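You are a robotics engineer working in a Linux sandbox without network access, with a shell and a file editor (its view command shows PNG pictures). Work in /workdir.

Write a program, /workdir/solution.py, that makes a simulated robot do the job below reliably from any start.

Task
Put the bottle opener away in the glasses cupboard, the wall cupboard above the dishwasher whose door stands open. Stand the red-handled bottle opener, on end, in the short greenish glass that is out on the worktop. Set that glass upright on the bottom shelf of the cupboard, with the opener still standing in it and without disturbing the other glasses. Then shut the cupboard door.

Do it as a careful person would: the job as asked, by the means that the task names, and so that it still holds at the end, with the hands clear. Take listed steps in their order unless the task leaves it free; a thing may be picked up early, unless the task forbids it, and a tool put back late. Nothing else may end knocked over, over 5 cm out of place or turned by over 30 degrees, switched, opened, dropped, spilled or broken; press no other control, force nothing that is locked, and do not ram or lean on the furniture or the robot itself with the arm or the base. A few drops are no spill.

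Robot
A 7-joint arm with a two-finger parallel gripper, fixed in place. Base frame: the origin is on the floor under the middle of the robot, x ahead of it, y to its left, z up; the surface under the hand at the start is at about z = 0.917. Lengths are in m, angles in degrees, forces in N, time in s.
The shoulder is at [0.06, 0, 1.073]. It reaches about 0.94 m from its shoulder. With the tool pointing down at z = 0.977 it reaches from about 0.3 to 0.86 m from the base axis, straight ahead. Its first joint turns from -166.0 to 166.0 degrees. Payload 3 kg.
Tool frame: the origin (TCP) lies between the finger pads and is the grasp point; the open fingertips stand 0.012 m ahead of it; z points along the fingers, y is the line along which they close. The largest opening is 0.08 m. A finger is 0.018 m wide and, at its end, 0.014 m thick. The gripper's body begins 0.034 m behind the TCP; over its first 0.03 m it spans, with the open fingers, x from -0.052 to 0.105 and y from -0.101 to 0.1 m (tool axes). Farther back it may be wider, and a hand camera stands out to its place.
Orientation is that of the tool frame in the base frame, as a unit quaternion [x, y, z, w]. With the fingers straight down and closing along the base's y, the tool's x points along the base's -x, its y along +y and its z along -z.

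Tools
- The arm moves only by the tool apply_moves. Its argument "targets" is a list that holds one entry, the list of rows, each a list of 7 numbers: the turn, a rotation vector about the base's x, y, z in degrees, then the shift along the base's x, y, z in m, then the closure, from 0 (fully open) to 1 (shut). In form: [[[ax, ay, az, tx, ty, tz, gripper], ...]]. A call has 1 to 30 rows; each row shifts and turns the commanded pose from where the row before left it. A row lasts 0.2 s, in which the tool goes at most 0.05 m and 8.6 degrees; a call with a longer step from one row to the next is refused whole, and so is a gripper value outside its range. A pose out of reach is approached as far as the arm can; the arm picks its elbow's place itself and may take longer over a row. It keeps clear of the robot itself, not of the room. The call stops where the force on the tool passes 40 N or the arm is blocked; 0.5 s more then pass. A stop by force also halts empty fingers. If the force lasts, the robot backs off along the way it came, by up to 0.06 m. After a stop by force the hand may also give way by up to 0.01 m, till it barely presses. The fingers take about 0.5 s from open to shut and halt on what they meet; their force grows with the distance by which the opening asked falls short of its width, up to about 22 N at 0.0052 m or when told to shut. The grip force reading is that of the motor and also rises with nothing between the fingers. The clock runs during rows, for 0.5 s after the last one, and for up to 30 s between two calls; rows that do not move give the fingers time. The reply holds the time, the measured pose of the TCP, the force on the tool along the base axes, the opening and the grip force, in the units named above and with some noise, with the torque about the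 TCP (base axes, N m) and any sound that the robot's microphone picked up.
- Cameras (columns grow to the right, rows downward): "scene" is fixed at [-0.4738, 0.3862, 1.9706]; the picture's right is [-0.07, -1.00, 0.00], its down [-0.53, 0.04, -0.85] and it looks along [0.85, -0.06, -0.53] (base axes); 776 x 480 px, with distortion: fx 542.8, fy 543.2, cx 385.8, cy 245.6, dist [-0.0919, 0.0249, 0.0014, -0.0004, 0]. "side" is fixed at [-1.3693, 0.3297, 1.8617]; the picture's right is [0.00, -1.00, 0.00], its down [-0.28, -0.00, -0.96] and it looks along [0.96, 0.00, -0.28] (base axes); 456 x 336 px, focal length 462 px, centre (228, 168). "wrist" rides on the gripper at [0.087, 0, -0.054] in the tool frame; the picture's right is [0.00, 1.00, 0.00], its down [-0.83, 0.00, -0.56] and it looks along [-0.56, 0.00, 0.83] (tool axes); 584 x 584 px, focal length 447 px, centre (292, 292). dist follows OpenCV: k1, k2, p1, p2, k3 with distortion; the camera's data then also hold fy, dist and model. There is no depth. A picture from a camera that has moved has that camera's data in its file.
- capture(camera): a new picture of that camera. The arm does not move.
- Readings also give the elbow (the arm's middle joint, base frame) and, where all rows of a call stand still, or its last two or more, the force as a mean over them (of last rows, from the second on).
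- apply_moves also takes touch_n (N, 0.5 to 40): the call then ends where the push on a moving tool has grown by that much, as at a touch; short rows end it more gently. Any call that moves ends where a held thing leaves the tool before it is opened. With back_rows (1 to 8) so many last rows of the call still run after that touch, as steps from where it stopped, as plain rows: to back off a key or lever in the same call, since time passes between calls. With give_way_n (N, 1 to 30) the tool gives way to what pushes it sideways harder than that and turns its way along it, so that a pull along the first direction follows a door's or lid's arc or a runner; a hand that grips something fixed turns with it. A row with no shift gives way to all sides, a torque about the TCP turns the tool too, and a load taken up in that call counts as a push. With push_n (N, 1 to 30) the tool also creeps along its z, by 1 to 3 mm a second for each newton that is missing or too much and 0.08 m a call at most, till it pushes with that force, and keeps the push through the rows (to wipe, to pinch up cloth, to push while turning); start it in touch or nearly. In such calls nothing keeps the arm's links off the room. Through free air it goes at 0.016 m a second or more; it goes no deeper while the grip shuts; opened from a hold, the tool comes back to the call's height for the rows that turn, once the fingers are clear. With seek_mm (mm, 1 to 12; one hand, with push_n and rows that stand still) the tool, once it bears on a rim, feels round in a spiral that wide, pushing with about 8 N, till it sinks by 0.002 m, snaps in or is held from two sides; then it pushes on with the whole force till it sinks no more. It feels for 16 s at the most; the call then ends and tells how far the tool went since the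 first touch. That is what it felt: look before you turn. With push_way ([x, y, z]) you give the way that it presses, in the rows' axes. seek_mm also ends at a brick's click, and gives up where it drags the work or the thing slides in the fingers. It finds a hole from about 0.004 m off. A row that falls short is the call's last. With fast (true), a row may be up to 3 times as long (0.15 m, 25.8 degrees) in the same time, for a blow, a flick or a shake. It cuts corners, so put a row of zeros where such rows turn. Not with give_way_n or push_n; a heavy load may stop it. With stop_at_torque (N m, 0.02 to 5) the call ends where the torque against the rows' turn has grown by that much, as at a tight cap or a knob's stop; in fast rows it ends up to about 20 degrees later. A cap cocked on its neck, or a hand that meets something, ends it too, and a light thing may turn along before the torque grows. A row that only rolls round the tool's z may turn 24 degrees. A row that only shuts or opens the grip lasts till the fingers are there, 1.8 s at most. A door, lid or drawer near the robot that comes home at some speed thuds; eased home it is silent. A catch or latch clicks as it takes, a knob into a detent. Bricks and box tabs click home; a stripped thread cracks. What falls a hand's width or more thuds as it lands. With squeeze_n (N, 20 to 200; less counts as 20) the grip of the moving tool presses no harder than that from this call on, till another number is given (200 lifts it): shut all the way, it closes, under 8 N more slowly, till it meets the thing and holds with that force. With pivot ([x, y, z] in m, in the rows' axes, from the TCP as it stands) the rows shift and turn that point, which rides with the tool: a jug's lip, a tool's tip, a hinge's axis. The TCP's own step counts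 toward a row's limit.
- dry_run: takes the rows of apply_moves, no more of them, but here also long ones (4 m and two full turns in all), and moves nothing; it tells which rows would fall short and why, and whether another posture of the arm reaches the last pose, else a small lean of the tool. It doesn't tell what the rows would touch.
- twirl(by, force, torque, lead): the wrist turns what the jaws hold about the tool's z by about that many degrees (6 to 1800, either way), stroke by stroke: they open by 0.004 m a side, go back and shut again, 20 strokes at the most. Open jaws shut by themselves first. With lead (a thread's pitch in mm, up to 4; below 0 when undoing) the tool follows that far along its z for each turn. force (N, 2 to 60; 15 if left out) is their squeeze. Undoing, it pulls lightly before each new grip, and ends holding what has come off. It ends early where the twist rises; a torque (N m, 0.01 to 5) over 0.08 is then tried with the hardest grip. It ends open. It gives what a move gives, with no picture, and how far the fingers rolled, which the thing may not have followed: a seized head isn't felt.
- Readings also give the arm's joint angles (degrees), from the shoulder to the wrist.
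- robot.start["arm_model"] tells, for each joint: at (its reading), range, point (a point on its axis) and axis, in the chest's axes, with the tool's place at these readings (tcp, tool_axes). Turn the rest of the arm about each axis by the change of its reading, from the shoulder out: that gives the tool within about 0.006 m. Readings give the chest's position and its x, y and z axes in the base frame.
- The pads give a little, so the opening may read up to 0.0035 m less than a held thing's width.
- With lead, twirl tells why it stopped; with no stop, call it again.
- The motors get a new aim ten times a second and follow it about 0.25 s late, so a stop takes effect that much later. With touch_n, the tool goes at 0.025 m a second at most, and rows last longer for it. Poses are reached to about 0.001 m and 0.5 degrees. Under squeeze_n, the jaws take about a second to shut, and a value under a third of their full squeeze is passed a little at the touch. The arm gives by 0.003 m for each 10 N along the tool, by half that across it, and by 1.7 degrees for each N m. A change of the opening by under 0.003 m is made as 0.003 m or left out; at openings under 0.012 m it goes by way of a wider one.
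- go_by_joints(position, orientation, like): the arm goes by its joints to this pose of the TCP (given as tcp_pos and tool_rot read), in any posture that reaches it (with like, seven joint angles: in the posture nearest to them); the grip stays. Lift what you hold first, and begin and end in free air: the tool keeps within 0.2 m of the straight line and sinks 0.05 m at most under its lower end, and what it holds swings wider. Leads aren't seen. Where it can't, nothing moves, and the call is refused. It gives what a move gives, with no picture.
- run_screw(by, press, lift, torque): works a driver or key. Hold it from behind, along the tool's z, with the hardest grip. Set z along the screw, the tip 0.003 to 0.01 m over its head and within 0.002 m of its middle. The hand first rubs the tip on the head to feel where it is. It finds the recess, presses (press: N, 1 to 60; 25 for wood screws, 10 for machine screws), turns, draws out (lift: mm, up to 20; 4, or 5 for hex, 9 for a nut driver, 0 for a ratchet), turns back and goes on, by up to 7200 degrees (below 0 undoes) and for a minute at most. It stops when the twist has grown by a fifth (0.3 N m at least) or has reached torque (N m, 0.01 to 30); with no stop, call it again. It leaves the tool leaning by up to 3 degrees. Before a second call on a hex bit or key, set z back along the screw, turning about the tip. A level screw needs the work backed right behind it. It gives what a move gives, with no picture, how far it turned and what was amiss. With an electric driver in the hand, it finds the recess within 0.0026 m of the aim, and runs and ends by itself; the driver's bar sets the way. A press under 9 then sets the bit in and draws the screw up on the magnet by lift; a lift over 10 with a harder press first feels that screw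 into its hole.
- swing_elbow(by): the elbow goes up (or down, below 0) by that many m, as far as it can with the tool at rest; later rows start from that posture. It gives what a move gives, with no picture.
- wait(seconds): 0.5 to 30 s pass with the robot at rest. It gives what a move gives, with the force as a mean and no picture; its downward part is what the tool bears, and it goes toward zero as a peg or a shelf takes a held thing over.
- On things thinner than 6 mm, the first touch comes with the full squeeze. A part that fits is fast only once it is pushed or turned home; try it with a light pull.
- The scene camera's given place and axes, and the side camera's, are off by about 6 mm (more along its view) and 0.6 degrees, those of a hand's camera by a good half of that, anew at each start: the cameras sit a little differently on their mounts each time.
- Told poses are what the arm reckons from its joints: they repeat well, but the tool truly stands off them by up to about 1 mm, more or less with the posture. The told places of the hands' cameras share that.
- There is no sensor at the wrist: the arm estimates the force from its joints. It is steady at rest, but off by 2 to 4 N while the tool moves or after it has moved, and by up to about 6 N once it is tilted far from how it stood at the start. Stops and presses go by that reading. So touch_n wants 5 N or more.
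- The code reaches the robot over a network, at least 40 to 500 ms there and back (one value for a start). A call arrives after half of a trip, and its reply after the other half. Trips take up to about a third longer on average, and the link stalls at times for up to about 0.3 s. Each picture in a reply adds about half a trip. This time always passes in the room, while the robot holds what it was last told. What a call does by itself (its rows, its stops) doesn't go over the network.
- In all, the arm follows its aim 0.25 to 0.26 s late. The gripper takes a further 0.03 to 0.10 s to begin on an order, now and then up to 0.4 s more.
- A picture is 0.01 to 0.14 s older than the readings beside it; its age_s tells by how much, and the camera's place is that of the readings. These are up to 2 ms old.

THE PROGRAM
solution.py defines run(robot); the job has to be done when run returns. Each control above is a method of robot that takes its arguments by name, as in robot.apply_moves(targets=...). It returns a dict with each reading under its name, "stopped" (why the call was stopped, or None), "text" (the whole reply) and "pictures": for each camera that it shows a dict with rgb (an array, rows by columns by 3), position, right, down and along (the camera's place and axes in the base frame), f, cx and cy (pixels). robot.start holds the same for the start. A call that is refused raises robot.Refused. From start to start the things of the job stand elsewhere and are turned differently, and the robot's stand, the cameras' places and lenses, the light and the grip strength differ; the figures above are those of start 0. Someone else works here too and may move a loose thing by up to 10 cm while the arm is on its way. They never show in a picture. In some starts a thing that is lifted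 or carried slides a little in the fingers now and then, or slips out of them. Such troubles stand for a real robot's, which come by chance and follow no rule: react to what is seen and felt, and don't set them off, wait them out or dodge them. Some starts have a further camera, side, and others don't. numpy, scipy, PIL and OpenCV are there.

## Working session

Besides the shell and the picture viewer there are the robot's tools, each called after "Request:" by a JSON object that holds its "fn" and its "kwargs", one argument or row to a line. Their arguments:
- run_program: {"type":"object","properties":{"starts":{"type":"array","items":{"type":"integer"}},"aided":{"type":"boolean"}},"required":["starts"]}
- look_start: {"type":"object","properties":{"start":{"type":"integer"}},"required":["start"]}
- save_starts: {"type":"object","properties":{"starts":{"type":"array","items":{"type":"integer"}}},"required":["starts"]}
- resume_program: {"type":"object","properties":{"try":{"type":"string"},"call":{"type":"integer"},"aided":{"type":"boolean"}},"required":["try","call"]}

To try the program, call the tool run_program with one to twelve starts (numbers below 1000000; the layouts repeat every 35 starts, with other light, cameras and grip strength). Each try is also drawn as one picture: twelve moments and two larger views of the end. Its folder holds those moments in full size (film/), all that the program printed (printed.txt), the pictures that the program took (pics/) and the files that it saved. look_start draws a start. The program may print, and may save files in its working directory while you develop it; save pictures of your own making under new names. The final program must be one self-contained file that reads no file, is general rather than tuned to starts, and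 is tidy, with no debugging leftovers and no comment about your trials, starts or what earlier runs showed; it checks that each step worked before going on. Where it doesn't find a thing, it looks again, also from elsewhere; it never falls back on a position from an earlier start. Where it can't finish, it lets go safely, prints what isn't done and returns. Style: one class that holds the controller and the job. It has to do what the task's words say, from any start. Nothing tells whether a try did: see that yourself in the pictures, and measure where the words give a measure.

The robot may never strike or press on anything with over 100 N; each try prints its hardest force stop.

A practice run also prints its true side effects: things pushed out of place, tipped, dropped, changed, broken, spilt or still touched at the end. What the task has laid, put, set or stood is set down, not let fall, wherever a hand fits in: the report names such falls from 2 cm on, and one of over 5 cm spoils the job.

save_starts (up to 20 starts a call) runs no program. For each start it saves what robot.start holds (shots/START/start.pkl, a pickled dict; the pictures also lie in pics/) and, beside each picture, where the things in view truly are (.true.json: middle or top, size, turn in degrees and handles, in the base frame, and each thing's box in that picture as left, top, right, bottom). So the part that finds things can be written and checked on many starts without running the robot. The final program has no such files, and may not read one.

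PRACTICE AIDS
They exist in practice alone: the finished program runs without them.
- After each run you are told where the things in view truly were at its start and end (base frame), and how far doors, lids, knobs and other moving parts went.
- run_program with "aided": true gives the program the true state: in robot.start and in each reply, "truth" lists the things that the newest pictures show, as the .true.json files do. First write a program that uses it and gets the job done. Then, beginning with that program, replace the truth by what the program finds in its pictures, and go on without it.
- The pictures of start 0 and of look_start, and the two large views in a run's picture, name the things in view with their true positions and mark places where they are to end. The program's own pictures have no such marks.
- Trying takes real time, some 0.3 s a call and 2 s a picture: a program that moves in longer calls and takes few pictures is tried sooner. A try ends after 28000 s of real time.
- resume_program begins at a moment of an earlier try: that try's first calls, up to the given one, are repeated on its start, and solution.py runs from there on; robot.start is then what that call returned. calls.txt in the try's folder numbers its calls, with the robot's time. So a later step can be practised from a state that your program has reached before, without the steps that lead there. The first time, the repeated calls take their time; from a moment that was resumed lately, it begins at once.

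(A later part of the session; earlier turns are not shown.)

```bash
cd /workdir; wc -l src/*; cat src/10_model.py src/20_view.py
```

```text
  295 src/10_model.py
  122 src/20_view.py
  135 src/30_fine.py
  397 src/40_motion.py
  110 src/45_find.py
  303 src/50_job.py
    5 src/90_dev.py
   26 src/90_exp.py
 1393 total
"""Stand the bottle opener in the green glass, put the glass in the cupboard, shut the door.

Places are in the kitchen frame: its origin is on the floor under the cupboard door's hinge,
x points into the wall, y to the left and z up. Where that frame lies is found from the pictures.
Lengths are in m and angles in degrees.
"""
from itertools import product

import cv2
import numpy as np
from scipy.spatial.transform import Rotation

UP = np.array([0.0, 0.0, 1.0])

# The arm: modified Denavit-Hartenberg rows (a, d, alpha), and how its readings map to them.
SHOULDER = (0.06, 0.0, 1.073)
LINKS = ((0, 0, 0), (0, 0, -90), (0, 0.316, 90), (0.0825, 0, 90),
         (-0.0825, 0.384, -90), (0, 0, 90), (0.088, 0.207, 90))
JOINT_SIGN = np.array([1, 1, 1, -1, 1, -1, 1])
JOINT_ZERO = np.array([0, 0, 0, 0, 0, 180, 180])
JOINT_WEIGHT = np.array([1.0, 1.0, 1.0, 1.0, 0.7, 0.7, 0.5])
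LEVER = 0.2  # the shift that counts as much as a turn of one radian

# Balls (x, y, z, radius) that cover each link in its own frame; the last is the tool frame.
LINK_BALLS = (
    [(0, 0, -0.25, 0.09), (0, 0, -0.15, 0.065), (0, 0, -0.05, 0.065), (0, -0.075, 0, 0.06)],
    [(0, 0, 0.075, 0.06), (0, -0.07, 0.03, 0.062), (0, -0.13, 0, 0.06), (0, -0.19, 0, 0.06)],
    [(0, 0, -0.07, 0.06), (0.04, 0.025, -0.035, 0.06), (0.0825, 0.06, 0, 0.06)],
    [(0, 0, 0.06, 0.06), (0, 0, 0, 0.058), (-0.04, 0.04, 0.025, 0.06), (-0.0825, 0.09, 0, 0.06)],
    [(0, 0, -0.23, 0.06), (0, 0.03, -0.175, 0.056), (0, 0.07, -0.12, 0.044),
     (0, 0.085, -0.065, 0.044), (0, 0.085, 0, 0.054), (0, 0.04, 0, 0.052)],
    [(0, 0, 0.01, 0.052), (0.045, 0.005, 0.01, 0.054), (0.088, 0.045, 0, 0.048),
     (0.088, -0.01, 0, 0.048)],
    [(0, 0, -0.14, 0.048), (0, 0, -0.112, 0.046), (0, 0.07, -0.108, 0.018)]
    + [(x, y, -0.122, 0.024) for x in (-0.018, 0.018) for y in (-0.05, -0.075)]
    + [(0, y, -0.053, 0.021) for y in np.linspace(-0.081, 0.081, 7)]
    + [(0, y, -0.082, 0.03) for y in np.linspace(-0.072, 0.072, 5)]
    + [(-0.043, y, z, 0.012) for y in (-0.007, 0.007) for z in (-0.054, -0.068)]
    + [(0.06, 0, -0.076, 0.012), (0.092, 0, -0.06, 0.02)],
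)
FINGERTIP = 0.012

# The kitchen's furniture as boxes (x0, x1, y0, y1, z0, z1) with the look of their surface.
WORKTOP, SHELF = 0.91, 1.364
SHELF_FRONT, SHELF_RIGHT = 0.011, -0.568
DOOR_WIDTH, DOOR_FACE, DOOR_BOTTOM = 0.584, -0.009, 1.347
DARK, WOOD, PALE, MIXED = range(4)
FURNITURE = (
    ((-0.294, 0.32, -2.2, 0.06, 0.87, WORKTOP), DARK),       # worktop
    ((-0.32, 0.3, -2.2, 0.6, 0.0, 0.87), MIXED),             # oven and dishwasher
    ((-0.27, 0.25, -1.2, -0.605, WORKTOP, 0.917), DARK),     # hob
    ((-0.21, 0.22, -1.16, -0.655, WORKTOP, 0.962), DARK),    # pan supports
    ((-1.2, -0.3, 0.03, 0.6, 0.12, 0.87), WOOD),             # sink unit
    ((-1.21, -0.3, 0.005, 0.06, 0.87, WORKTOP), DARK),       # worktop round the sink
    ((-1.21, -0.9, 0.06, 0.6, 0.87, WORKTOP), DARK),
    ((-0.9, 0.3, 0.06, 0.6, 0.87, 0.915), MIXED),            # sink
    ((-0.3, 0.14, 0.1, 0.52, WORKTOP, 1.05), MIXED),         # dish rack
    ((0.312, 0.5, -2.2, 0.8, 0.0, 2.6), PALE),               # tiled wall
    ((-1.21, 0.3, 0.6, 0.8, 0.0, 2.6), PALE),                # window wall
    ((-1.85, -1.21, 0.27, 0.8, 0.0, 2.6), PALE),             # pillar
    ((-0.186, 0.3, -1.21, -0.625, 1.83, 1.9), MIXED),        # cooker hood
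    ((-0.01, 0.3, -2.4, -1.28, 1.315, 2.1), WOOD),           # next wall cupboard
    ((-0.019, 0.3, -0.595, 0.012, 1.315, 1.346), WOOD),      # pelmet
    ((SHELF_FRONT, 0.3, SHELF_RIGHT, -0.015, 1.346, SHELF), PALE),  # bottom shelf
    ((0.032, 0.3, SHELF_RIGHT, -0.015, 1.582, 2.064), PALE),  # shelves above it
    ((0.283, 0.3, SHELF_RIGHT, -0.015, SHELF, 1.582), PALE),  # back panel
    ((SHELF_FRONT, 0.3, -0.587, SHELF_RIGHT, 1.346, 2.064), WOOD),  # side panels
    ((SHELF_FRONT, 0.3, -0.015, 0.004, 1.346, 2.064), WOOD),
    ((0.013, 0.3, SHELF_RIGHT, -0.567, SHELF, 2.064), PALE),  # their linings
    ((0.013, 0.3, -0.016, -0.015, SHELF, 2.064), PALE),
)
DOOR_PARTS = (
    ((DOOR_FACE, 0.009, -DOOR_WIDTH, 0.0, DOOR_BOTTOM, 2.063), WOOD),
    ((-0.044, DOOR_FACE, -0.537, -0.523, 1.38, 1.58), MIXED),  # handle
)
KITCHEN_ROLL = ((0.127, -0.018), 0.075, WORKTOP, 1.2)
ROBOT_STAND = (  # in the base frame
    ((-0.195, -0.115, 0.125, 0.205, 0.7, 1.55), MIXED),
    ((-0.23, -0.04, 0.1, 0.26, 1.49, 1.64), MIXED),
    ((-0.23, 0.17, -0.17, 0.22, 0.0, 0.745), MIXED),
)

# Edges to look for: one end, the other end, the way to the side with more of a shade, that shade.
PAD_EDGES = [edge for s in (-1, 1) for edge in (  # the open fingers' black pads, in the tool frame
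    ((0.009, s * 0.0491, -0.004), (0.009, s * 0.0491, 0.011), (0, s, 0), "light"),
    ((0.008, s * 0.0481, -0.005), (-0.007, s * 0.0481, -0.005), (0, s, 0), "light"))]
KITCHEN_EDGES = (
    ((SHELF_FRONT, -0.56, 1.347), (SHELF_FRONT, -0.1, 1.347), (0, 0, -1), "wood"),
    ((SHELF_FRONT, SHELF_RIGHT, 1.37), (SHELF_FRONT, SHELF_RIGHT, 1.6), (0, -1, 0), "wood"),
    ((SHELF_FRONT, -0.585, 1.37), (SHELF_FRONT, -0.585, 1.6), (0, 1, 0), "wood"),
    ((0.312, -0.75, WORKTOP), (0.312, -0.1, WORKTOP), (0, 0, 1), "light"),
    ((-0.292, -0.6, WORKTOP), (-0.292, -0.02, WORKTOP), (-1, 0, 0), "light"),
)
DOOR_EDGES = (
    ((0, -0.05, DOOR_BOTTOM), (0, -DOOR_WIDTH, DOOR_BOTTOM), (0, 0, 1), "wood"),
    ((DOOR_FACE, -DOOR_WIDTH, DOOR_BOTTOM), (DOOR_FACE, -DOOR_WIDTH, 1.65), (0, 1, 0), "wood"),
    ((-0.037, -0.524, 1.38), (-0.037, -0.524, 1.58), (0, 1, 0), "wood"),
    ((-0.037, -0.536, 1.38), (-0.037, -0.536, 1.58), (0, -1, 0), "wood"),
)

# The things of the job.
GLASS_RADIUS, GLASS_HEIGHT, GLASS_FLOOR = 0.035, 0.08, 0.012
TUMBLER_RADIUS, TUMBLER_HEIGHT = 0.035, 0.095
HANDLE = ((-0.022, 0.0058), (-0.011, 0.0106), (0.007, 0.011), (0.035, 0.009), (0.065, 0.0058))
OPENER_TIP = 0.118  # from the thickest part of its handle, which is called its middle here
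OPENER_BALLS = ((-0.008, 0.015), (0.015, 0.014), (0.04, 0.013), (0.065, 0.014), (0.097, 0.023))
OPENER_AXIS = WORKTOP + 0.0115
LOOKOUTS = ((-0.04, -0.38), (-0.04, -0.18), (-0.04, -0.58), (0.13, -0.35), (-0.18, -0.35))

# How the glass is held: the grip's height over its foot, and its foot's over the shelf.
GRIP_HEIGHT, LIFT = 0.052, 0.022


def unit(v):
    return v / (np.linalg.norm(v, axis=-1, keepdims=True) + 1e-12)


def heading(azimuth):
    a = np.radians(azimuth)
    return np.stack([np.cos(a), np.sin(a), np.zeros_like(a)], -1)


def azimuth_of(v):
    return np.degrees(np.arctan2(v[..., 1], v[..., 0]))


def wrap(angle):
    return (angle + 180) % 360 - 180


def grid(*values):
    """Every combination of the values, as one array for each of them."""
    return np.array(list(product(*values)), float).T


def place(x, y, z):
    return np.stack(np.broadcast_arrays(x, y, z), -1).astype(float)


def shifted(poses, shift):
    offsets = np.zeros(np.shape(shift)[:-1] + (4, 4))
    offsets[..., :3, 3] = shift
    return poses + offsets


def flat_pose(x, y, yaw):
    poses = np.tile(np.eye(4), np.shape(yaw) + (1, 1))
    poses[..., :3, 0], poses[..., :3, 1] = heading(yaw), heading(yaw + 90)
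    return shifted(poses, place(x, y, 0))


def apply(pose, points):
    return np.asarray(points, float) @ pose[:3, :3].T + pose[:3, 3]


def aim(point, azimuth, pitch, roll=0.0):
    """Tool poses that point along an azimuth, pitched down, with the camera on the upper side.

    The roll turns them about the level line of that azimuth.
    """
    azimuth, pitch, roll = np.broadcast_arrays(azimuth, np.radians(pitch), np.radians(roll))
    ahead, left = heading(azimuth), heading(azimuth + 90)
    up = np.cos(roll)[..., None] * UP + np.sin(roll)[..., None] * left
    c, s = np.cos(pitch)[..., None], np.sin(pitch)[..., None]
    x, z = s * ahead + c * up, c * ahead - s * up
    poses = np.tile(np.eye(4), azimuth.shape + (1, 1))
    poses[..., :3, :] = np.stack([x, np.cross(z, x), z, np.broadcast_to(point, x.shape)], -1)
    return poses


def side_grasp(foot, azimuth, pitch):
    """Tool poses that hold the glass from the side, with the gripper's body clear of its rim."""
    p = np.radians(pitch)
    short = GLASS_RADIUS * np.cos(p) + (GLASS_HEIGHT - GRIP_HEIGHT) * np.sin(p) - 0.031
    poses = aim(foot + GRIP_HEIGHT * UP, azimuth, pitch)
    return shifted(poses, -poses[..., :3, 2] * short[..., None])


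def turn_between(a, b):
    """Rotation vectors (radians) that turn the axes of poses a into those of b."""
    m = b[..., :3, :3] @ np.swapaxes(a[..., :3, :3], -1, -2)
    v = np.stack([m[..., 2, 1] - m[..., 1, 2], m[..., 0, 2] - m[..., 2, 0],
                  m[..., 1, 0] - m[..., 0, 1]], -1)
    angle = np.arctan2(np.linalg.norm(v, axis=-1), np.trace(m, axis1=-2, axis2=-1) - 1)
    return unit(v) * angle[..., None]


def between(a, b, shares):
    """The poses at those shares of the straight way from a to b."""
    shares = np.reshape(shares, (-1, 1))
    poses = shifted(a, (b - a)[..., :3, 3] * shares)
    poses[:, :3, :3] = Rotation.from_rotvec(turn_between(a, b) * shares).as_matrix() @ a[..., :3, :3]
    return poses


def alike(a, b, distance, angle):
    return (np.linalg.norm(a[:3, 3] - b[:3, 3]) < distance
            and np.linalg.norm(turn_between(a, b)) < np.radians(angle))


def link_frames(base, postures):
    """The frames of all links, shaped (postures, links, 4, 4); the last is the tool's."""
    angles = np.radians(np.atleast_2d(postures) * JOINT_SIGN + JOINT_ZERO)
    frame, frames = base @ shifted(np.eye(4), SHOULDER), []
    for (a, d, alpha), angle in zip(LINKS, angles.T):
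        c, s = np.cos(angle), np.sin(angle)
        ca, sa = np.cos(np.radians(alpha)), np.sin(np.radians(alpha))
        step = np.tile([[0, 0, 0, a], [0, 0, -sa, -d * sa], [0, 0, ca, d * ca], [0, 0, 0, 1.0]],
                       (len(angle), 1, 1))
        step[:, 0, 0], step[:, 1, 0], step[:, 2, 0] = c, s * ca, s * sa
        step[:, 0, 1], step[:, 1, 1], step[:, 2, 1] = -s, c * ca, c * sa
        frame = frame @ step
        frames.append(frame)
    return np.stack(frames, 1)


def jacobian(frames):
    """How the tool shifts and turns with each joint, shaped (postures, joints, 6)."""
    axes = frames[:, :, :3, 2] * JOINT_SIGN[:, None]
    return np.concatenate([np.cross(axes, frames[:, -1:, :3, 3] - frames[:, :, :3, 3]), axes * LEVER], -1)


def plain(postures):
    """Which postures are ordinary enough for go_by_joints to find them again."""
    frames = link_frames(np.eye(4), postures)
    elbow, tool = frames[:, 3], frames[:, -1]
    upright = (np.abs(elbow[:, 2, 2]) < 0.4) & (np.atleast_2d(postures)[:, 5] > 45)
    return upright | (elbow[:, 2, 3] > tool[:, 2, 3] + 0.1) & (tool[:, 2, 2] < 0)


def place_balls(frames, balls):
    """Middles (postures, balls, 3) and radii of the balls that ride on the given frames."""
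    balls = [np.reshape(group, (-1, 4)) for group in balls]
    middles = [group[:, :3] @ np.swapaxes(frames[:, i, :3, :3], 1, 2) + frames[:, i, None, :3, 3]
               for i, group in enumerate(balls)]
    return np.concatenate(middles, 1).astype(np.float32), np.concatenate(balls)[:, 3]


def finger_balls(opening):
    return [(0, side * (opening / 2 + out), z, radius) for side in (-1, 1)
            for out, z, radius in ((0.007, 0.002, 0.012), (0.013, -0.02, 0.014))]


def boxes(parts, pose=np.eye(4)):
    """Solids as rows: middle (3), half size (3), rounding of the upright edges, yaw, look."""
    rows = []
    for bounds, look in parts:
        low, high = np.reshape(bounds, (3, 2)).T
        rows.append([*apply(pose, (low + high) / 2), *(high - low) / 2, 0,
                     azimuth_of(pose[:3, 0]), look])
    return rows


def cylinder(middle, radius, bottom, top):
    return [middle[0], middle[1], (bottom + top) / 2, 0, 0, (top - bottom) / 2, radius, 0, MIXED]


def door_pose(angle):
    return flat_pose(0, 0, -angle)


def in_solid_axes(vectors, solids):
    """Components of vectors (..., solids, 3) along the solids' own axes."""
    c, s = np.float32(heading(solids[:, 7]).T[:2])
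    x, y, z = np.moveaxis(vectors, -1, 0)
    return c * x + s * y, c * y - s * x, z


def distance_to(points, solids):
    """Signed distance from each point to the nearest solid."""
    solids = np.array(solids, np.float32)
    local = in_solid_axes(points[..., None, :] - solids[:, :3], solids)
    x, y, z = (np.abs(v) - half for v, half in zip(local, solids[:, 3:6].T))

    def corner(u, v):
        outside = np.sqrt(np.maximum(u, 0) ** 2 + np.maximum(v, 0) ** 2)
        return outside + np.minimum(np.maximum(u, v), 0)

    return corner(corner(x, y) - solids[:, 6], z).min(-1)


def first_hit(origin, rays, solids):
    """How far each ray runs, and the look of the solid that it meets."""
    solids = np.array(solids, np.float32)
    half = solids[:, 3:6] + solids[:, 6:7] * np.float32([1, 1, 0])
    starts = in_solid_axes(np.float32(origin) - solids[:, :3], solids)
    ways = in_solid_axes(np.float32(rays)[:, None], solids)
    enter, leave = np.float32(0), np.float32(99)
    for start, way, size in zip(starts, ways, half.T):
        pace = 1 / (way + np.float32(1e-9))
        middle, span = -start * pace, size * np.abs(pace)
        enter, leave = np.maximum(enter, middle - span), np.minimum(leave, middle + span)
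    reach = np.where((enter < leave) & (enter > 0), enter, np.inf)
    nearest = reach.min(1)
    return nearest, np.where(np.isfinite(nearest), solids[reach.argmin(1), 8], MIXED).astype(int)


def camera_pose(picture):
    pose = np.eye(4)
    pose[:3] = np.stack([picture[k] for k in ("right", "down", "along", "position")], 1)
    return pose


def seen_from(pose, picture):
    return dict(picture, **dict(zip(("right", "down", "along", "position"), pose[:3].T)))


def lens(picture):
    matrix = np.array([[picture["f"], 0, picture["cx"] - 0.5],
                       [0, picture.get("fy", picture["f"]), picture["cy"] - 0.5], [0, 0, 1]])
    return matrix, np.array(picture.get("dist", np.zeros(5)), float)


def pixel_rays(picture, pixels):
    """Unit rays through pixels, in the camera's own axes."""
    flat = cv2.undistortPoints(np.float64(pixels)[:, None], *lens(picture))[:, 0]
    return unit(np.c_[flat, np.ones(len(flat))])


def project(picture, points):
    """Where points appear in a picture of the hand camera; far outside it if behind the lens."""
    pose = camera_pose(picture)
    local = (points - pose[:3, 3]) @ pose[:3, :3]
    pixels = local @ lens(picture)[0].T
    ahead = local[..., 2:] > 0.01
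    return np.where(ahead, pixels[..., :2] / np.maximum(local[..., 2:], 0.01), -1e3)


def sample(image, pixels, outside=0.0):
    """The image's values at an array of pixels, which is shaped (rows, columns, 2)."""
    return cv2.remap(np.float32(image), np.float32(pixels), None, cv2.INTER_LINEAR,
                     borderMode=cv2.BORDER_CONSTANT, borderValue=(outside,) * 3)


def ramp(value, low, high):
    return np.clip((value - low) / (high - low), 0, 1)


def smooth(picture, sigma):
    return cv2.GaussianBlur(np.float32(picture["rgb"]), (0, 0), sigma)


def warmth(rgb):
    return (rgb[..., 0] - rgb[..., 2]) / (rgb.sum(-1) + 45)


def surface_looks(picture, sigma):
    """For each pixel, how much it looks DARK, like WOOD and PALE."""
    rgb = smooth(picture, sigma)
    grey, warm = rgb.mean(-1), warmth(rgb)
    wood = ramp(warm - np.percentile(warm[grey > 60], 10), 0.09, 0.16)
    white = np.percentile(grey, 97) + 60
    dark = (1 - wood) * ramp(grey / white, 0.28, 0.16)
    return np.stack([dark, wood, 1 - wood - dark], -1)


def climb(score, start, steps, halvings):
    """Pattern search for the greatest score; returns the place and its score."""
    best, steps = np.array(start, float), np.array(steps, float)
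    moves = np.unique(grid(*[(-1, 0, 1)] * len(best)).T * (steps > 0), axis=0)
    moves = moves[np.abs(moves).sum(1) > 0]
    top = score(best)
    for _ in range(halvings):
        for _ in range(8):
            tries = best + moves * steps
            scores = [score(values) for values in tries]
            if max(scores) <= top:
                break
            best, top = tries[np.argmax(scores)], max(scores)
        steps /= 2
    return best, top


def ray_evidence(picture, arm_balls, count):
    """About so many rays of a picture (base frame) that miss the robot, and what they show."""
    rows, columns = picture["rgb"].shape[:2]
    stride = np.sqrt(rows * columns / count)
    pixels = grid(np.arange(stride / 2, columns, stride), np.arange(stride / 2, rows, stride)).T
    pose = camera_pose(picture)
    origin, rays = pose[:3, 3], pixel_rays(picture, pixels) @ pose[:3, :3].T
    offsets, radii = arm_balls[0] - origin, arm_balls[1]
    along = rays @ offsets.T
    distance = np.linalg.norm(offsets, axis=1)
    on_arm = (along > 0) & (distance ** 2 - along ** 2 < radii ** 2) & (distance > 2 * radii)
    free = ~on_arm.any(1) & np.isinf(first_hit(origin, rays, boxes(ROBOT_STAND))[0])
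    looks = sample(surface_looks(picture, stride / 4), pixels[None, free])[0]
    return origin, rays[free], np.c_[looks - 0.2 - looks.mean(0) / 2, np.zeros(len(looks))]


def agreement(evidence, x, y, yaw, door):
    """How well the furniture explains the rays, with the base and the door standing so."""
    base = flat_pose(x, y, yaw)
    solids = boxes(DOOR_PARTS, door_pose(door)) + FURNITURE_SOLIDS
    total = 0.0
    for origin, rays, looks in evidence:
        seen = first_hit(apply(base, origin), rays @ base[:3, :3].T, solids)[1]
        total += looks[np.arange(len(seen)), seen].sum()
    return total / sum(len(rays) for _, rays, _ in evidence)


def fit_kitchen(shots):
    """The base's x, y and yaw in the kitchen and the door's angle, and how well they fit.

    Each shot is a picture in the base frame with the balls of the arm at that time.
    """
    coarse, fine = ([ray_evidence(*shot, count) for shot in shots] for count in (300, 2500))
    stands = grid(np.arange(-1.05, -0.4, 0.1), np.arange(-1.4, -0.15, 0.1),
                  np.arange(-180, 180, 12), [60]).T
    best = stands[np.argsort([-agreement(coarse, *stand) for stand in stands])[:10]]
    rough = [climb(lambda v: agreement(coarse, *v), stand, (0.05, 0.05, 5, 0), 2)
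             for stand in best]
    stand = max(rough, key=lambda found: agreement(fine, *found[0]))[0]
    stand[3] = max(range(0, 106, 5), key=lambda door: agreement(fine, *stand[:3], door))
    return climb(lambda v: agreement(fine, *v), stand, (0.02, 0.02, 1.5, 3), 3)


FURNITURE_SOLIDS = boxes(FURNITURE) + [cylinder(*KITCHEN_ROLL)]
```

```bash
cd /workdir; cat src/40_motion.py
```

```text
STAND = "stand the bottle opener in the green glass"
SHELVE = "set that glass on the bottom shelf"
SHUT = "shut the cupboard door"

Setback = RuntimeError  # a step did not go as planned


class Job:
    """The controller and the job."""

    def __init__(self, robot):
        self.robot = robot
        self.state = robot.start
        self.rng = np.random.default_rng(1)
        self.limits = np.array(robot.start["arm_model"]["range"]) + (5, -5)
        self.limits[3, 0] = 36  # the elbow is straight a little beyond this
        self.closure = 0.0
        self.margin = 0.07  # kept from everything on free moves
        self.base = np.eye(4)
        self.camera = np.linalg.inv(self.tool) @ camera_pose(robot.start["pictures"]["wrist"])
        self.door = None
        self.clicked = False  # whether the door's catch has been heard
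        self.tumblers = None
        self.glass = None  # the middle of its foot
        self.lean = None  # the azimuth to which the opener leans in the glass
        self.opener = None  # its middle and the way to its head, as it lies
        self.grip = None  # the same in the tool frame, while it is held
        self.carry = None  # the tool's poses from the worktop to the shelf, while the glass is held
        self.undone = [STAND, SHELVE, SHUT]

    # ---- What the arm is like and what is in its way

    @property
    def posture(self):
        return np.array(self.state["joint angles"], float)

    @property
    def tool(self):
        pose = shifted(np.eye(4), self.state["tcp_pos"])
        pose[:3, :3] = Rotation.from_quat(self.state["tool_rot"]).as_matrix()
        return self.base @ pose

    @property
    def hand(self):
        """Balls round the fingers and the opener in them."""
        balls = finger_balls(self.state["width"])
        if self.grip:
            balls += [(*(self.grip[0] + along * self.grip[1]), r) for along, r in OPENER_BALLS]
        return balls

    def room(self, *left_out):
        """All solids but the named ones; "inside" is the space in the cupboard."""
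        parts = {"door": boxes(DOOR_PARTS, door_pose(self.door)),
                 "inside": boxes([((SHELF_FRONT, 0.3, SHELF_RIGHT, 0, SHELF, 2.0), MIXED)]),
                 "tumblers": [cylinder(foot, TUMBLER_RADIUS, SHELF, SHELF + TUMBLER_HEIGHT)
                              for foot in self.tumblers or []]}
        if self.glass is None:
            parts["glass"] = boxes([((-0.3, 0.3, -0.65, 0.0, WORKTOP, 1.06), MIXED)])
        else:
            level = self.glass[2]
            parts["glass"] = [cylinder(self.glass, GLASS_RADIUS, level, level + GLASS_HEIGHT)]
            if self.lean is not None:
                butt = self.glass + 0.038 * heading(self.lean)
                parts["glass"].append(cylinder(butt, 0.028, level + GLASS_HEIGHT, level + 0.15))
        if self.opener:
            pose = flat_pose(*self.opener[0][:2], azimuth_of(self.opener[1]))
            parts["opener"] = boxes([((-0.022, OPENER_TIP, -0.02, 0.02, WORKTOP, 0.933), MIXED)], pose)
        solids = FURNITURE_SOLIDS + boxes(ROBOT_STAND, self.base)
        return solids + [row for name in parts if name not in left_out for row in parts[name]]

    def clearance(self, postures, solids, extra):
        """The least gap of the arm, with extra balls on the tool, to the solids and to itself."""
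        balls = LINK_BALLS[:-1] + (LINK_BALLS[-1] + extra,)
        link = np.repeat(np.arange(len(balls)), [len(group) for group in balls])
        middles, radii = place_balls(link_frames(self.base, postures), balls)
        gap = (distance_to(middles[:, link > 0], solids) - radii[link > 0]).min(1)
        for far, near in ((link == 6, link < 4), ((link == 4) | (link == 5), link == 0)):
            apart = np.linalg.norm(middles[:, far, None] - middles[:, None, near], axis=-1)
            gap = np.minimum(gap, (apart - radii[far, None] - radii[near]).min((1, 2)) - 0.01)
        return gap

    def strain(self, postures, gap):
        """A cost for being near things, the joints' ends or a singularity, and for a low elbow."""
        frames = link_frames(self.base, postures)
        spare = np.minimum(postures - self.limits[:, 0], self.limits[:, 1] - postures)
        weakest = np.linalg.svd(jacobian(frames), compute_uv=False)[:, -1]
        return (np.where(gap > 0.004, (0.025 / np.maximum(gap, 0.004)) ** 2, np.inf)
                + ((np.maximum(18 - spare, 0) / 10) ** 2).sum(1)
                + (0.025 / weakest) ** 2 + 0.6 * frames[:, 3, 2, 2] ** 2)

    def solve(self, postures, goals, hold="pose", rounds=8):
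        """Postures near the given ones that reach the goals, and which of them do.

        What is held to is the whole "pose", the place and the "tilt", or the "place" alone.
        """
        held = np.arange(6) < {"pose": 6, "tilt": 5, "place": 3}[hold]
        for done in range(rounds + 1):
            frames = link_frames(self.base, postures)
            tool = frames[:, -1]
            if hold == "pose":
                turn = turn_between(tool, goals)
            else:
                turn = np.cross((tool[:, :3, :3] @ goals[..., 2, :3, None])[..., 0], UP)
            error = np.c_[goals[..., :3, 3] - tool[:, :3, 3], turn * LEVER] * held
            if done == rounds:
                return postures, np.linalg.norm(error, axis=1) < 0.001
            rates = jacobian(frames) * held
            normal = np.swapaxes(rates, 1, 2) @ rates + 1e-4 * np.eye(6)
            step = np.degrees(rates @ np.linalg.solve(normal, error[..., None]))[..., 0]
            step /= np.maximum(np.abs(step).max(1, keepdims=True) / 35, 1)
            postures = np.clip(postures + step, *self.limits.T)

    def carry_on(self, postures, goals):
        """The same as solve, by the straight way that the tool takes under apply_moves."""
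        starts = link_frames(self.base, postures)[:, -1]
        for share in (0.25, 0.5, 0.75):
            postures = self.solve(postures, between(starts, goals, share), rounds=1)[0]
        return self.solve(postures, goals, rounds=4)

    def track(self, poses):
        """The postures in which the arm would now follow its tool through closely set poses."""
        postures = [self.posture]
        for pose in poses:
            postures.append(self.solve(postures[-1][None], pose, rounds=3)[0][0])
        return np.array(postures)

    def postures_for(self, goals, hold="pose", count=6000):
        """Many postures for the goals, each with the number of its goal."""
        which = np.arange(count) % len(goals)
        seeds = self.rng.uniform(*self.limits.T, (count, 7))
        near = self.rng.random(count) < 0.5
        seeds[near, :4] = self.posture[:4] + self.rng.normal(0, 20, (near.sum(), 4))
        postures, reached = self.solve(seeds, goals[which], hold, 25)
        return postures[reached], which[reached]

    def travel(self, a, b):
        return np.linalg.norm((a - b) * JOINT_WEIGHT, axis=-1)

    def choose(self, legs, costs, what):
        """The best postures from which to run through the legs, and the goal of each.

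        A leg is (poses, solids, extra balls), with one pose for each of the costs.
        """
        first, which = self.postures_for(legs[0][0])
        postures, cost = first, costs[which] + self.travel(first, self.posture) / 40 + 20 * ~plain(first)
        for poses, solids, extra in legs:
            before = postures
            if len(before):
                postures, reached = self.carry_on(before, poses[which])
                cost = cost + self.strain(postures, self.clearance(postures, solids, extra))
                cost += (self.travel(before, postures) / 30) ** 2
                keep = reached & np.isfinite(cost)
                first, postures, which, cost = first[keep], postures[keep], which[keep], cost[keep]
        if not len(first):
            raise Setback(f"the arm cannot reach {what}")
        best = np.argsort(cost)[:8]
        best = best[cost[best] < cost[best[0]] + 3]
        return first[best], which[best]

    def trace(self, postures, which, cost, stations, hold, stride):
        """Smooth paths of postures through the stations, with the goal and the cost of each.

        A station is (poses, gap): one pose for each goal, and a function that gives the
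        clearance of postures there. The turns that are left free are searched by random drift,
        with about a stride of joint travel at most from one station to the next.
        """
        count = 1200
        paths, drift = postures[:, None], np.zeros_like(postures)
        for poses, gap in stations:  # a run without drift tells which beginnings may end well
            postures = self.solve(postures, poses[which], hold, 3)[0]
        cost = cost + np.minimum(self.strain(postures, gap(postures)), 15) / 2
        for poses, gap in stations:
            alive = np.argsort(cost)[:np.isfinite(cost).sum()]
            if not len(alive):
                break
            pick = alive[(self.rng.random(count) ** 2 * len(alive)).astype(int)]
            paths, which, cost = paths[pick], which[pick], cost[pick]
            drift = 0.7 * drift[pick] + self.rng.normal(0, stride / 9, (count, 7)) / JOINT_WEIGHT
            drifted, found = self.solve(paths[:, -1] + drift, poses[which], hold)
            postures, reached = self.carry_on(paths[:, -1], link_frames(self.base, drifted)[:, -1])
            step = self.travel(postures, paths[:, -1])
            cost = cost + self.strain(postures, gap(postures)) / 2 + (1.6 * step / stride) ** 2
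            cost[~found | ~reached | (step > stride)] = np.inf
            paths = np.concatenate([paths, postures[:, None]], 1)
        alive = np.isfinite(cost)
        if not alive.any():
            raise Setback("the arm finds no way through")
        return paths[alive], which[alive], cost[alive]

    def route(self, goals):
        """A clear way by straight joint moves to one of the postures, and which one that is."""
        solids, extra = self.room(), self.hand
        ends = np.vstack([self.posture, goals])
        end_gaps = self.clearance(ends, solids, extra) - 0.004

        def clear(a, b):
            line = np.linspace(a, b, int(self.travel(a, b) / 2.5) + 2)
            need = (end_gaps + 0.0005 * self.travel(line[:, None], ends)).min(1)
            return (self.clearance(line, solids, extra) > np.minimum(need, self.margin)).all()

        for number, goal in enumerate(goals):
            if clear(ends[0], goal):
                return [goal], number
        ways = [self.grow_trees(ends, clear) for _ in range(3)]
        ways = [self.shorten(way, clear) for way in ways if way]
        if not ways:
            raise Setback("the arm finds no clear way")
        way = min(ways, key=lambda w: self.travel(np.array(w[1:]), np.array(w[:-1])).sum())
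        return way[1:], int(self.travel(goals, way[-1]).argmin())

    def grow_trees(self, ends, clear):
        """RRT-Connect from the first of the ends to any of the others."""
        trees = [[[ends[0]]], [[goal] for goal in ends[1:]]]  # a node is its way from the root

        def extend(tree, target):
            way = tree[self.travel(np.array([w[-1] for w in tree]), target).argmin()]
            share = min(1, 30 / (self.travel(way[-1], target) + 1e-9))
            step = way[-1] + (target - way[-1]) * share
            if not clear(way[-1], step):
                return None, False
            tree.append(way + [step])
            return tree[-1], share == 1

        for turn in range(1500):
            centre = ends[0] + (ends[1] - ends[0]) * self.rng.random()
            target = np.clip(self.rng.normal(centre, 30 + turn / 10), *self.limits.T)
            way, other, joined = extend(trees[turn % 2], target)[0], True, False
            while way and other and not joined:
                other, joined = extend(trees[1 - turn % 2], way[-1])
            if joined:
                return (way + other[-2::-1])[::-1 if turn % 2 else 1]
        return None

    def shorten(self, way, clear):
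        for _ in range(40):
            if len(way) < 3:
                break
            i, j = sorted(self.rng.choice(len(way) - 1, 2, replace=False))
            a, b = (way[k] + (way[k + 1] - way[k]) * self.rng.random() for k in (i, j))
            if clear(a, b):
                way = way[:i + 1] + [a, b] + way[j + 1:]
        kept, i = way[:1], 0
        while i < len(way) - 1:
            i = next(j for j in range(len(way) - 1, i, -1) if j == i + 1 or clear(way[i], way[j]))
            kept.append(way[i])
        return kept

    # ---- Moving

    def command(self, name, **arguments):
        try:
            self.state = getattr(self.robot, name)(**arguments)
        except self.robot.Refused as refusal:
            raise Setback(f"{name} was refused: {refusal}") from None
        self.clicked |= "click" in str(self.state.get("heard"))
        return self.state["stopped"]

    def steps_through(self, poses, pace):
        """The tool's pose before and after each row that takes it through the poses."""
        steps = [self.tool]
        for pose in poses:
            shift = np.linalg.norm(pose[:3, 3] - steps[-1][:3, 3])
            turn = np.degrees(np.linalg.norm(turn_between(steps[-1], pose)))
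            count = int(max(shift / pace, turn / min(pace * 400, 6))) + 1
            steps.extend(between(steps[-1], pose, np.arange(1, count + 1) / count))
        return np.array(steps)

    def has_room(self, steps, gap=0.0):
        """Up to which of the steps the arm keeps a gap to the room, or the one that it has now."""
        gaps = self.clearance(self.track(steps[1:]), self.room("inside", "glass", "opener"), [])
        return np.cumprod(gaps > min(gap, gaps[0] - 0.002)) > 0

    def sweep(self, poses, pace, touch=None):
        """Take the tool through the poses; with touch, tells whether it met something."""
        steps = self.steps_through(poses, pace)
        if not self.has_room(steps, -0.02 if touch else 0.0).all():
            raise Setback("there is no room for the arm")
        steps = np.linalg.inv(self.base) @ steps
        rows = np.c_[np.degrees(turn_between(steps[:-1], steps[1:])), np.diff(steps[:, :3, 3], axis=0),
                     np.full(len(steps) - 1, self.closure)]
        options = {"touch_n": touch} if touch else {}
        for part in np.array_split(rows, (len(rows) + 29) // 30):
            stopped = self.command("apply_moves", targets=[part.tolist()], **options)
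            if stopped and not touch:
                raise Setback(f"the move was stopped: {stopped}")
            if stopped:
                return True
        return False

    def glide(self, goal, pace=0.015, touch=None):
        return self.sweep([goal], pace, touch)

    def jump(self, posture):
        """Go to a posture by the joints; tells whether the robot took the order."""
        pose = link_frames(np.eye(4), posture)[0, -1]
        try:
            stopped = self.command(
                "go_by_joints", position=pose[:3, 3].tolist(), like=posture.tolist(),
                orientation=Rotation.from_matrix(pose[:3, :3]).as_quat().tolist())
        except Setback:
            return False
        if stopped:
            raise Setback(f"the move was stopped: {stopped}")
        return True

    def follow(self, way):
        """Go through the postures in short moves: by rows, or by the joints where rows stray."""
        for goal in way:
            start = self.posture
            pieces = int(np.abs((goal - start) * JOINT_WEIGHT).max() / 30) + 1
            for posture in np.linspace(start, goal, pieces + 1)[1:]:
                poses = link_frames(self.base, np.linspace(self.posture, posture, 7)[1:])[:, -1]
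                strays = self.travel(self.track(poses)[-1], posture) > 3
                if not (strays and plain(posture)[0] and self.jump(posture)):
                    self.sweep(poses, 0.04)
                if self.travel(self.posture, posture) > 25:
                    return

    def reach(self, postures):
        """Go by a clear way to one of the postures, or as near as the arm will; returns its number."""
        for _ in range(3):
            way, number = self.route(postures)
            self.follow(way)
            if alike(self.tool, link_frames(self.base, postures[number])[0, -1], 0.015, 4):
                return number
        raise Setback("the arm does not get to where it should")

    def go(self, legs, costs, what):
        """Go to the beginning of the best set of legs; returns its number."""
        postures, which = self.choose(legs, costs, what)
        return which[self.reach(postures)]

    def creep(self, goal):
        """Glide slowly to a pose, where nothing should be in the way."""
        for _ in range(3):
            if not self.glide(goal, 0.004, touch=7):
                return
        raise Setback("something is in the hand's way")

    def set_fingers(self, *closures):
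        """Take the fingers through the closures, a row for each; returns their opening."""
        self.closure = closures[-1]
        self.command("apply_moves", targets=[[[0] * 6 + [float(c)] for c in closures]])
        return self.state["width"]

    def set_down(self, pose, beyond):
        """Lower what is held till it rests; tells whether it does so at about that pose."""
        height = np.inf
        while self.glide(shifted(pose, -beyond * UP), 0.003, touch=6):
            before, height = height, self.tool[2, 3] - pose[2, 3]
            if height < 0.004 or before - height < 0.003:
                return height < 0.018
        return False

    def release(self):
        """Open the fingers, slowly at first."""
        held = 1 - self.state["width"] / 0.08
        if self.set_fingers(*np.maximum(held - np.array([0, 0.05, 0.1, 0.2, 0.4, 1, 1]), 0)) < 0.075:
            raise Setback("the fingers do not open")
        self.grip = self.carry = None

    def draw_back(self, distance, rise):
        """Take the hand back from where its fingers point, and up, as far as there is room."""
        goal = shifted(self.tool, rise * UP - distance * self.tool[:3, 2] * (1, 1, 0))
        steps = self.steps_through([goal], 0.01)
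        self.glide(steps[self.has_room(steps, 0.012)][-1], 0.01)

    # ---- Looking

    def picture(self):
        """A picture of the hand camera, with the camera's place in the kitchen."""
        picture = self.robot.capture(camera="wrist")["pictures"]["wrist"]
        return seen_from(self.tool @ self.camera, picture)

    def look_at(self, point, distance, dips, azimuths=range(0, 360, 15)):
        """A picture of a point from about that far, looking down by one of the dips."""
        azimuth, dip, roll, scale = grid(azimuths, dips, range(0, 360, 30), (1, 0.85, 1.2))
        views = aim(point, azimuth, dip) @ flat_pose(0, 0, roll)
        views = shifted(views, -views[:, :3, 2] * (distance * scale)[:, None])
        self.go([(views @ np.linalg.inv(self.camera), self.room(), self.hand)],
                np.abs(dip - dips[0]) / 10 + (scale != 1), "a place to look from")
        return self.picture()

    def look_round(self, near):
        """Pictures of the worktop with the spot that each shows, first where a thing last was."""
        spots = [place(x, y, WORKTOP) for x, y in LOOKOUTS]
        if near is not None:
            yield self.picture(), near
            self.draw_back(0.04, np.clip(1.1 - self.tool[2, 3], 0, 0.12))
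            spots.insert(0, near)
        for dips, spot in product(((75, 60), (50, 40)), spots):
            try:
                picture = self.look_at(spot, 0.36, dips)
            except Setback:
                continue
            yield picture, spot
```

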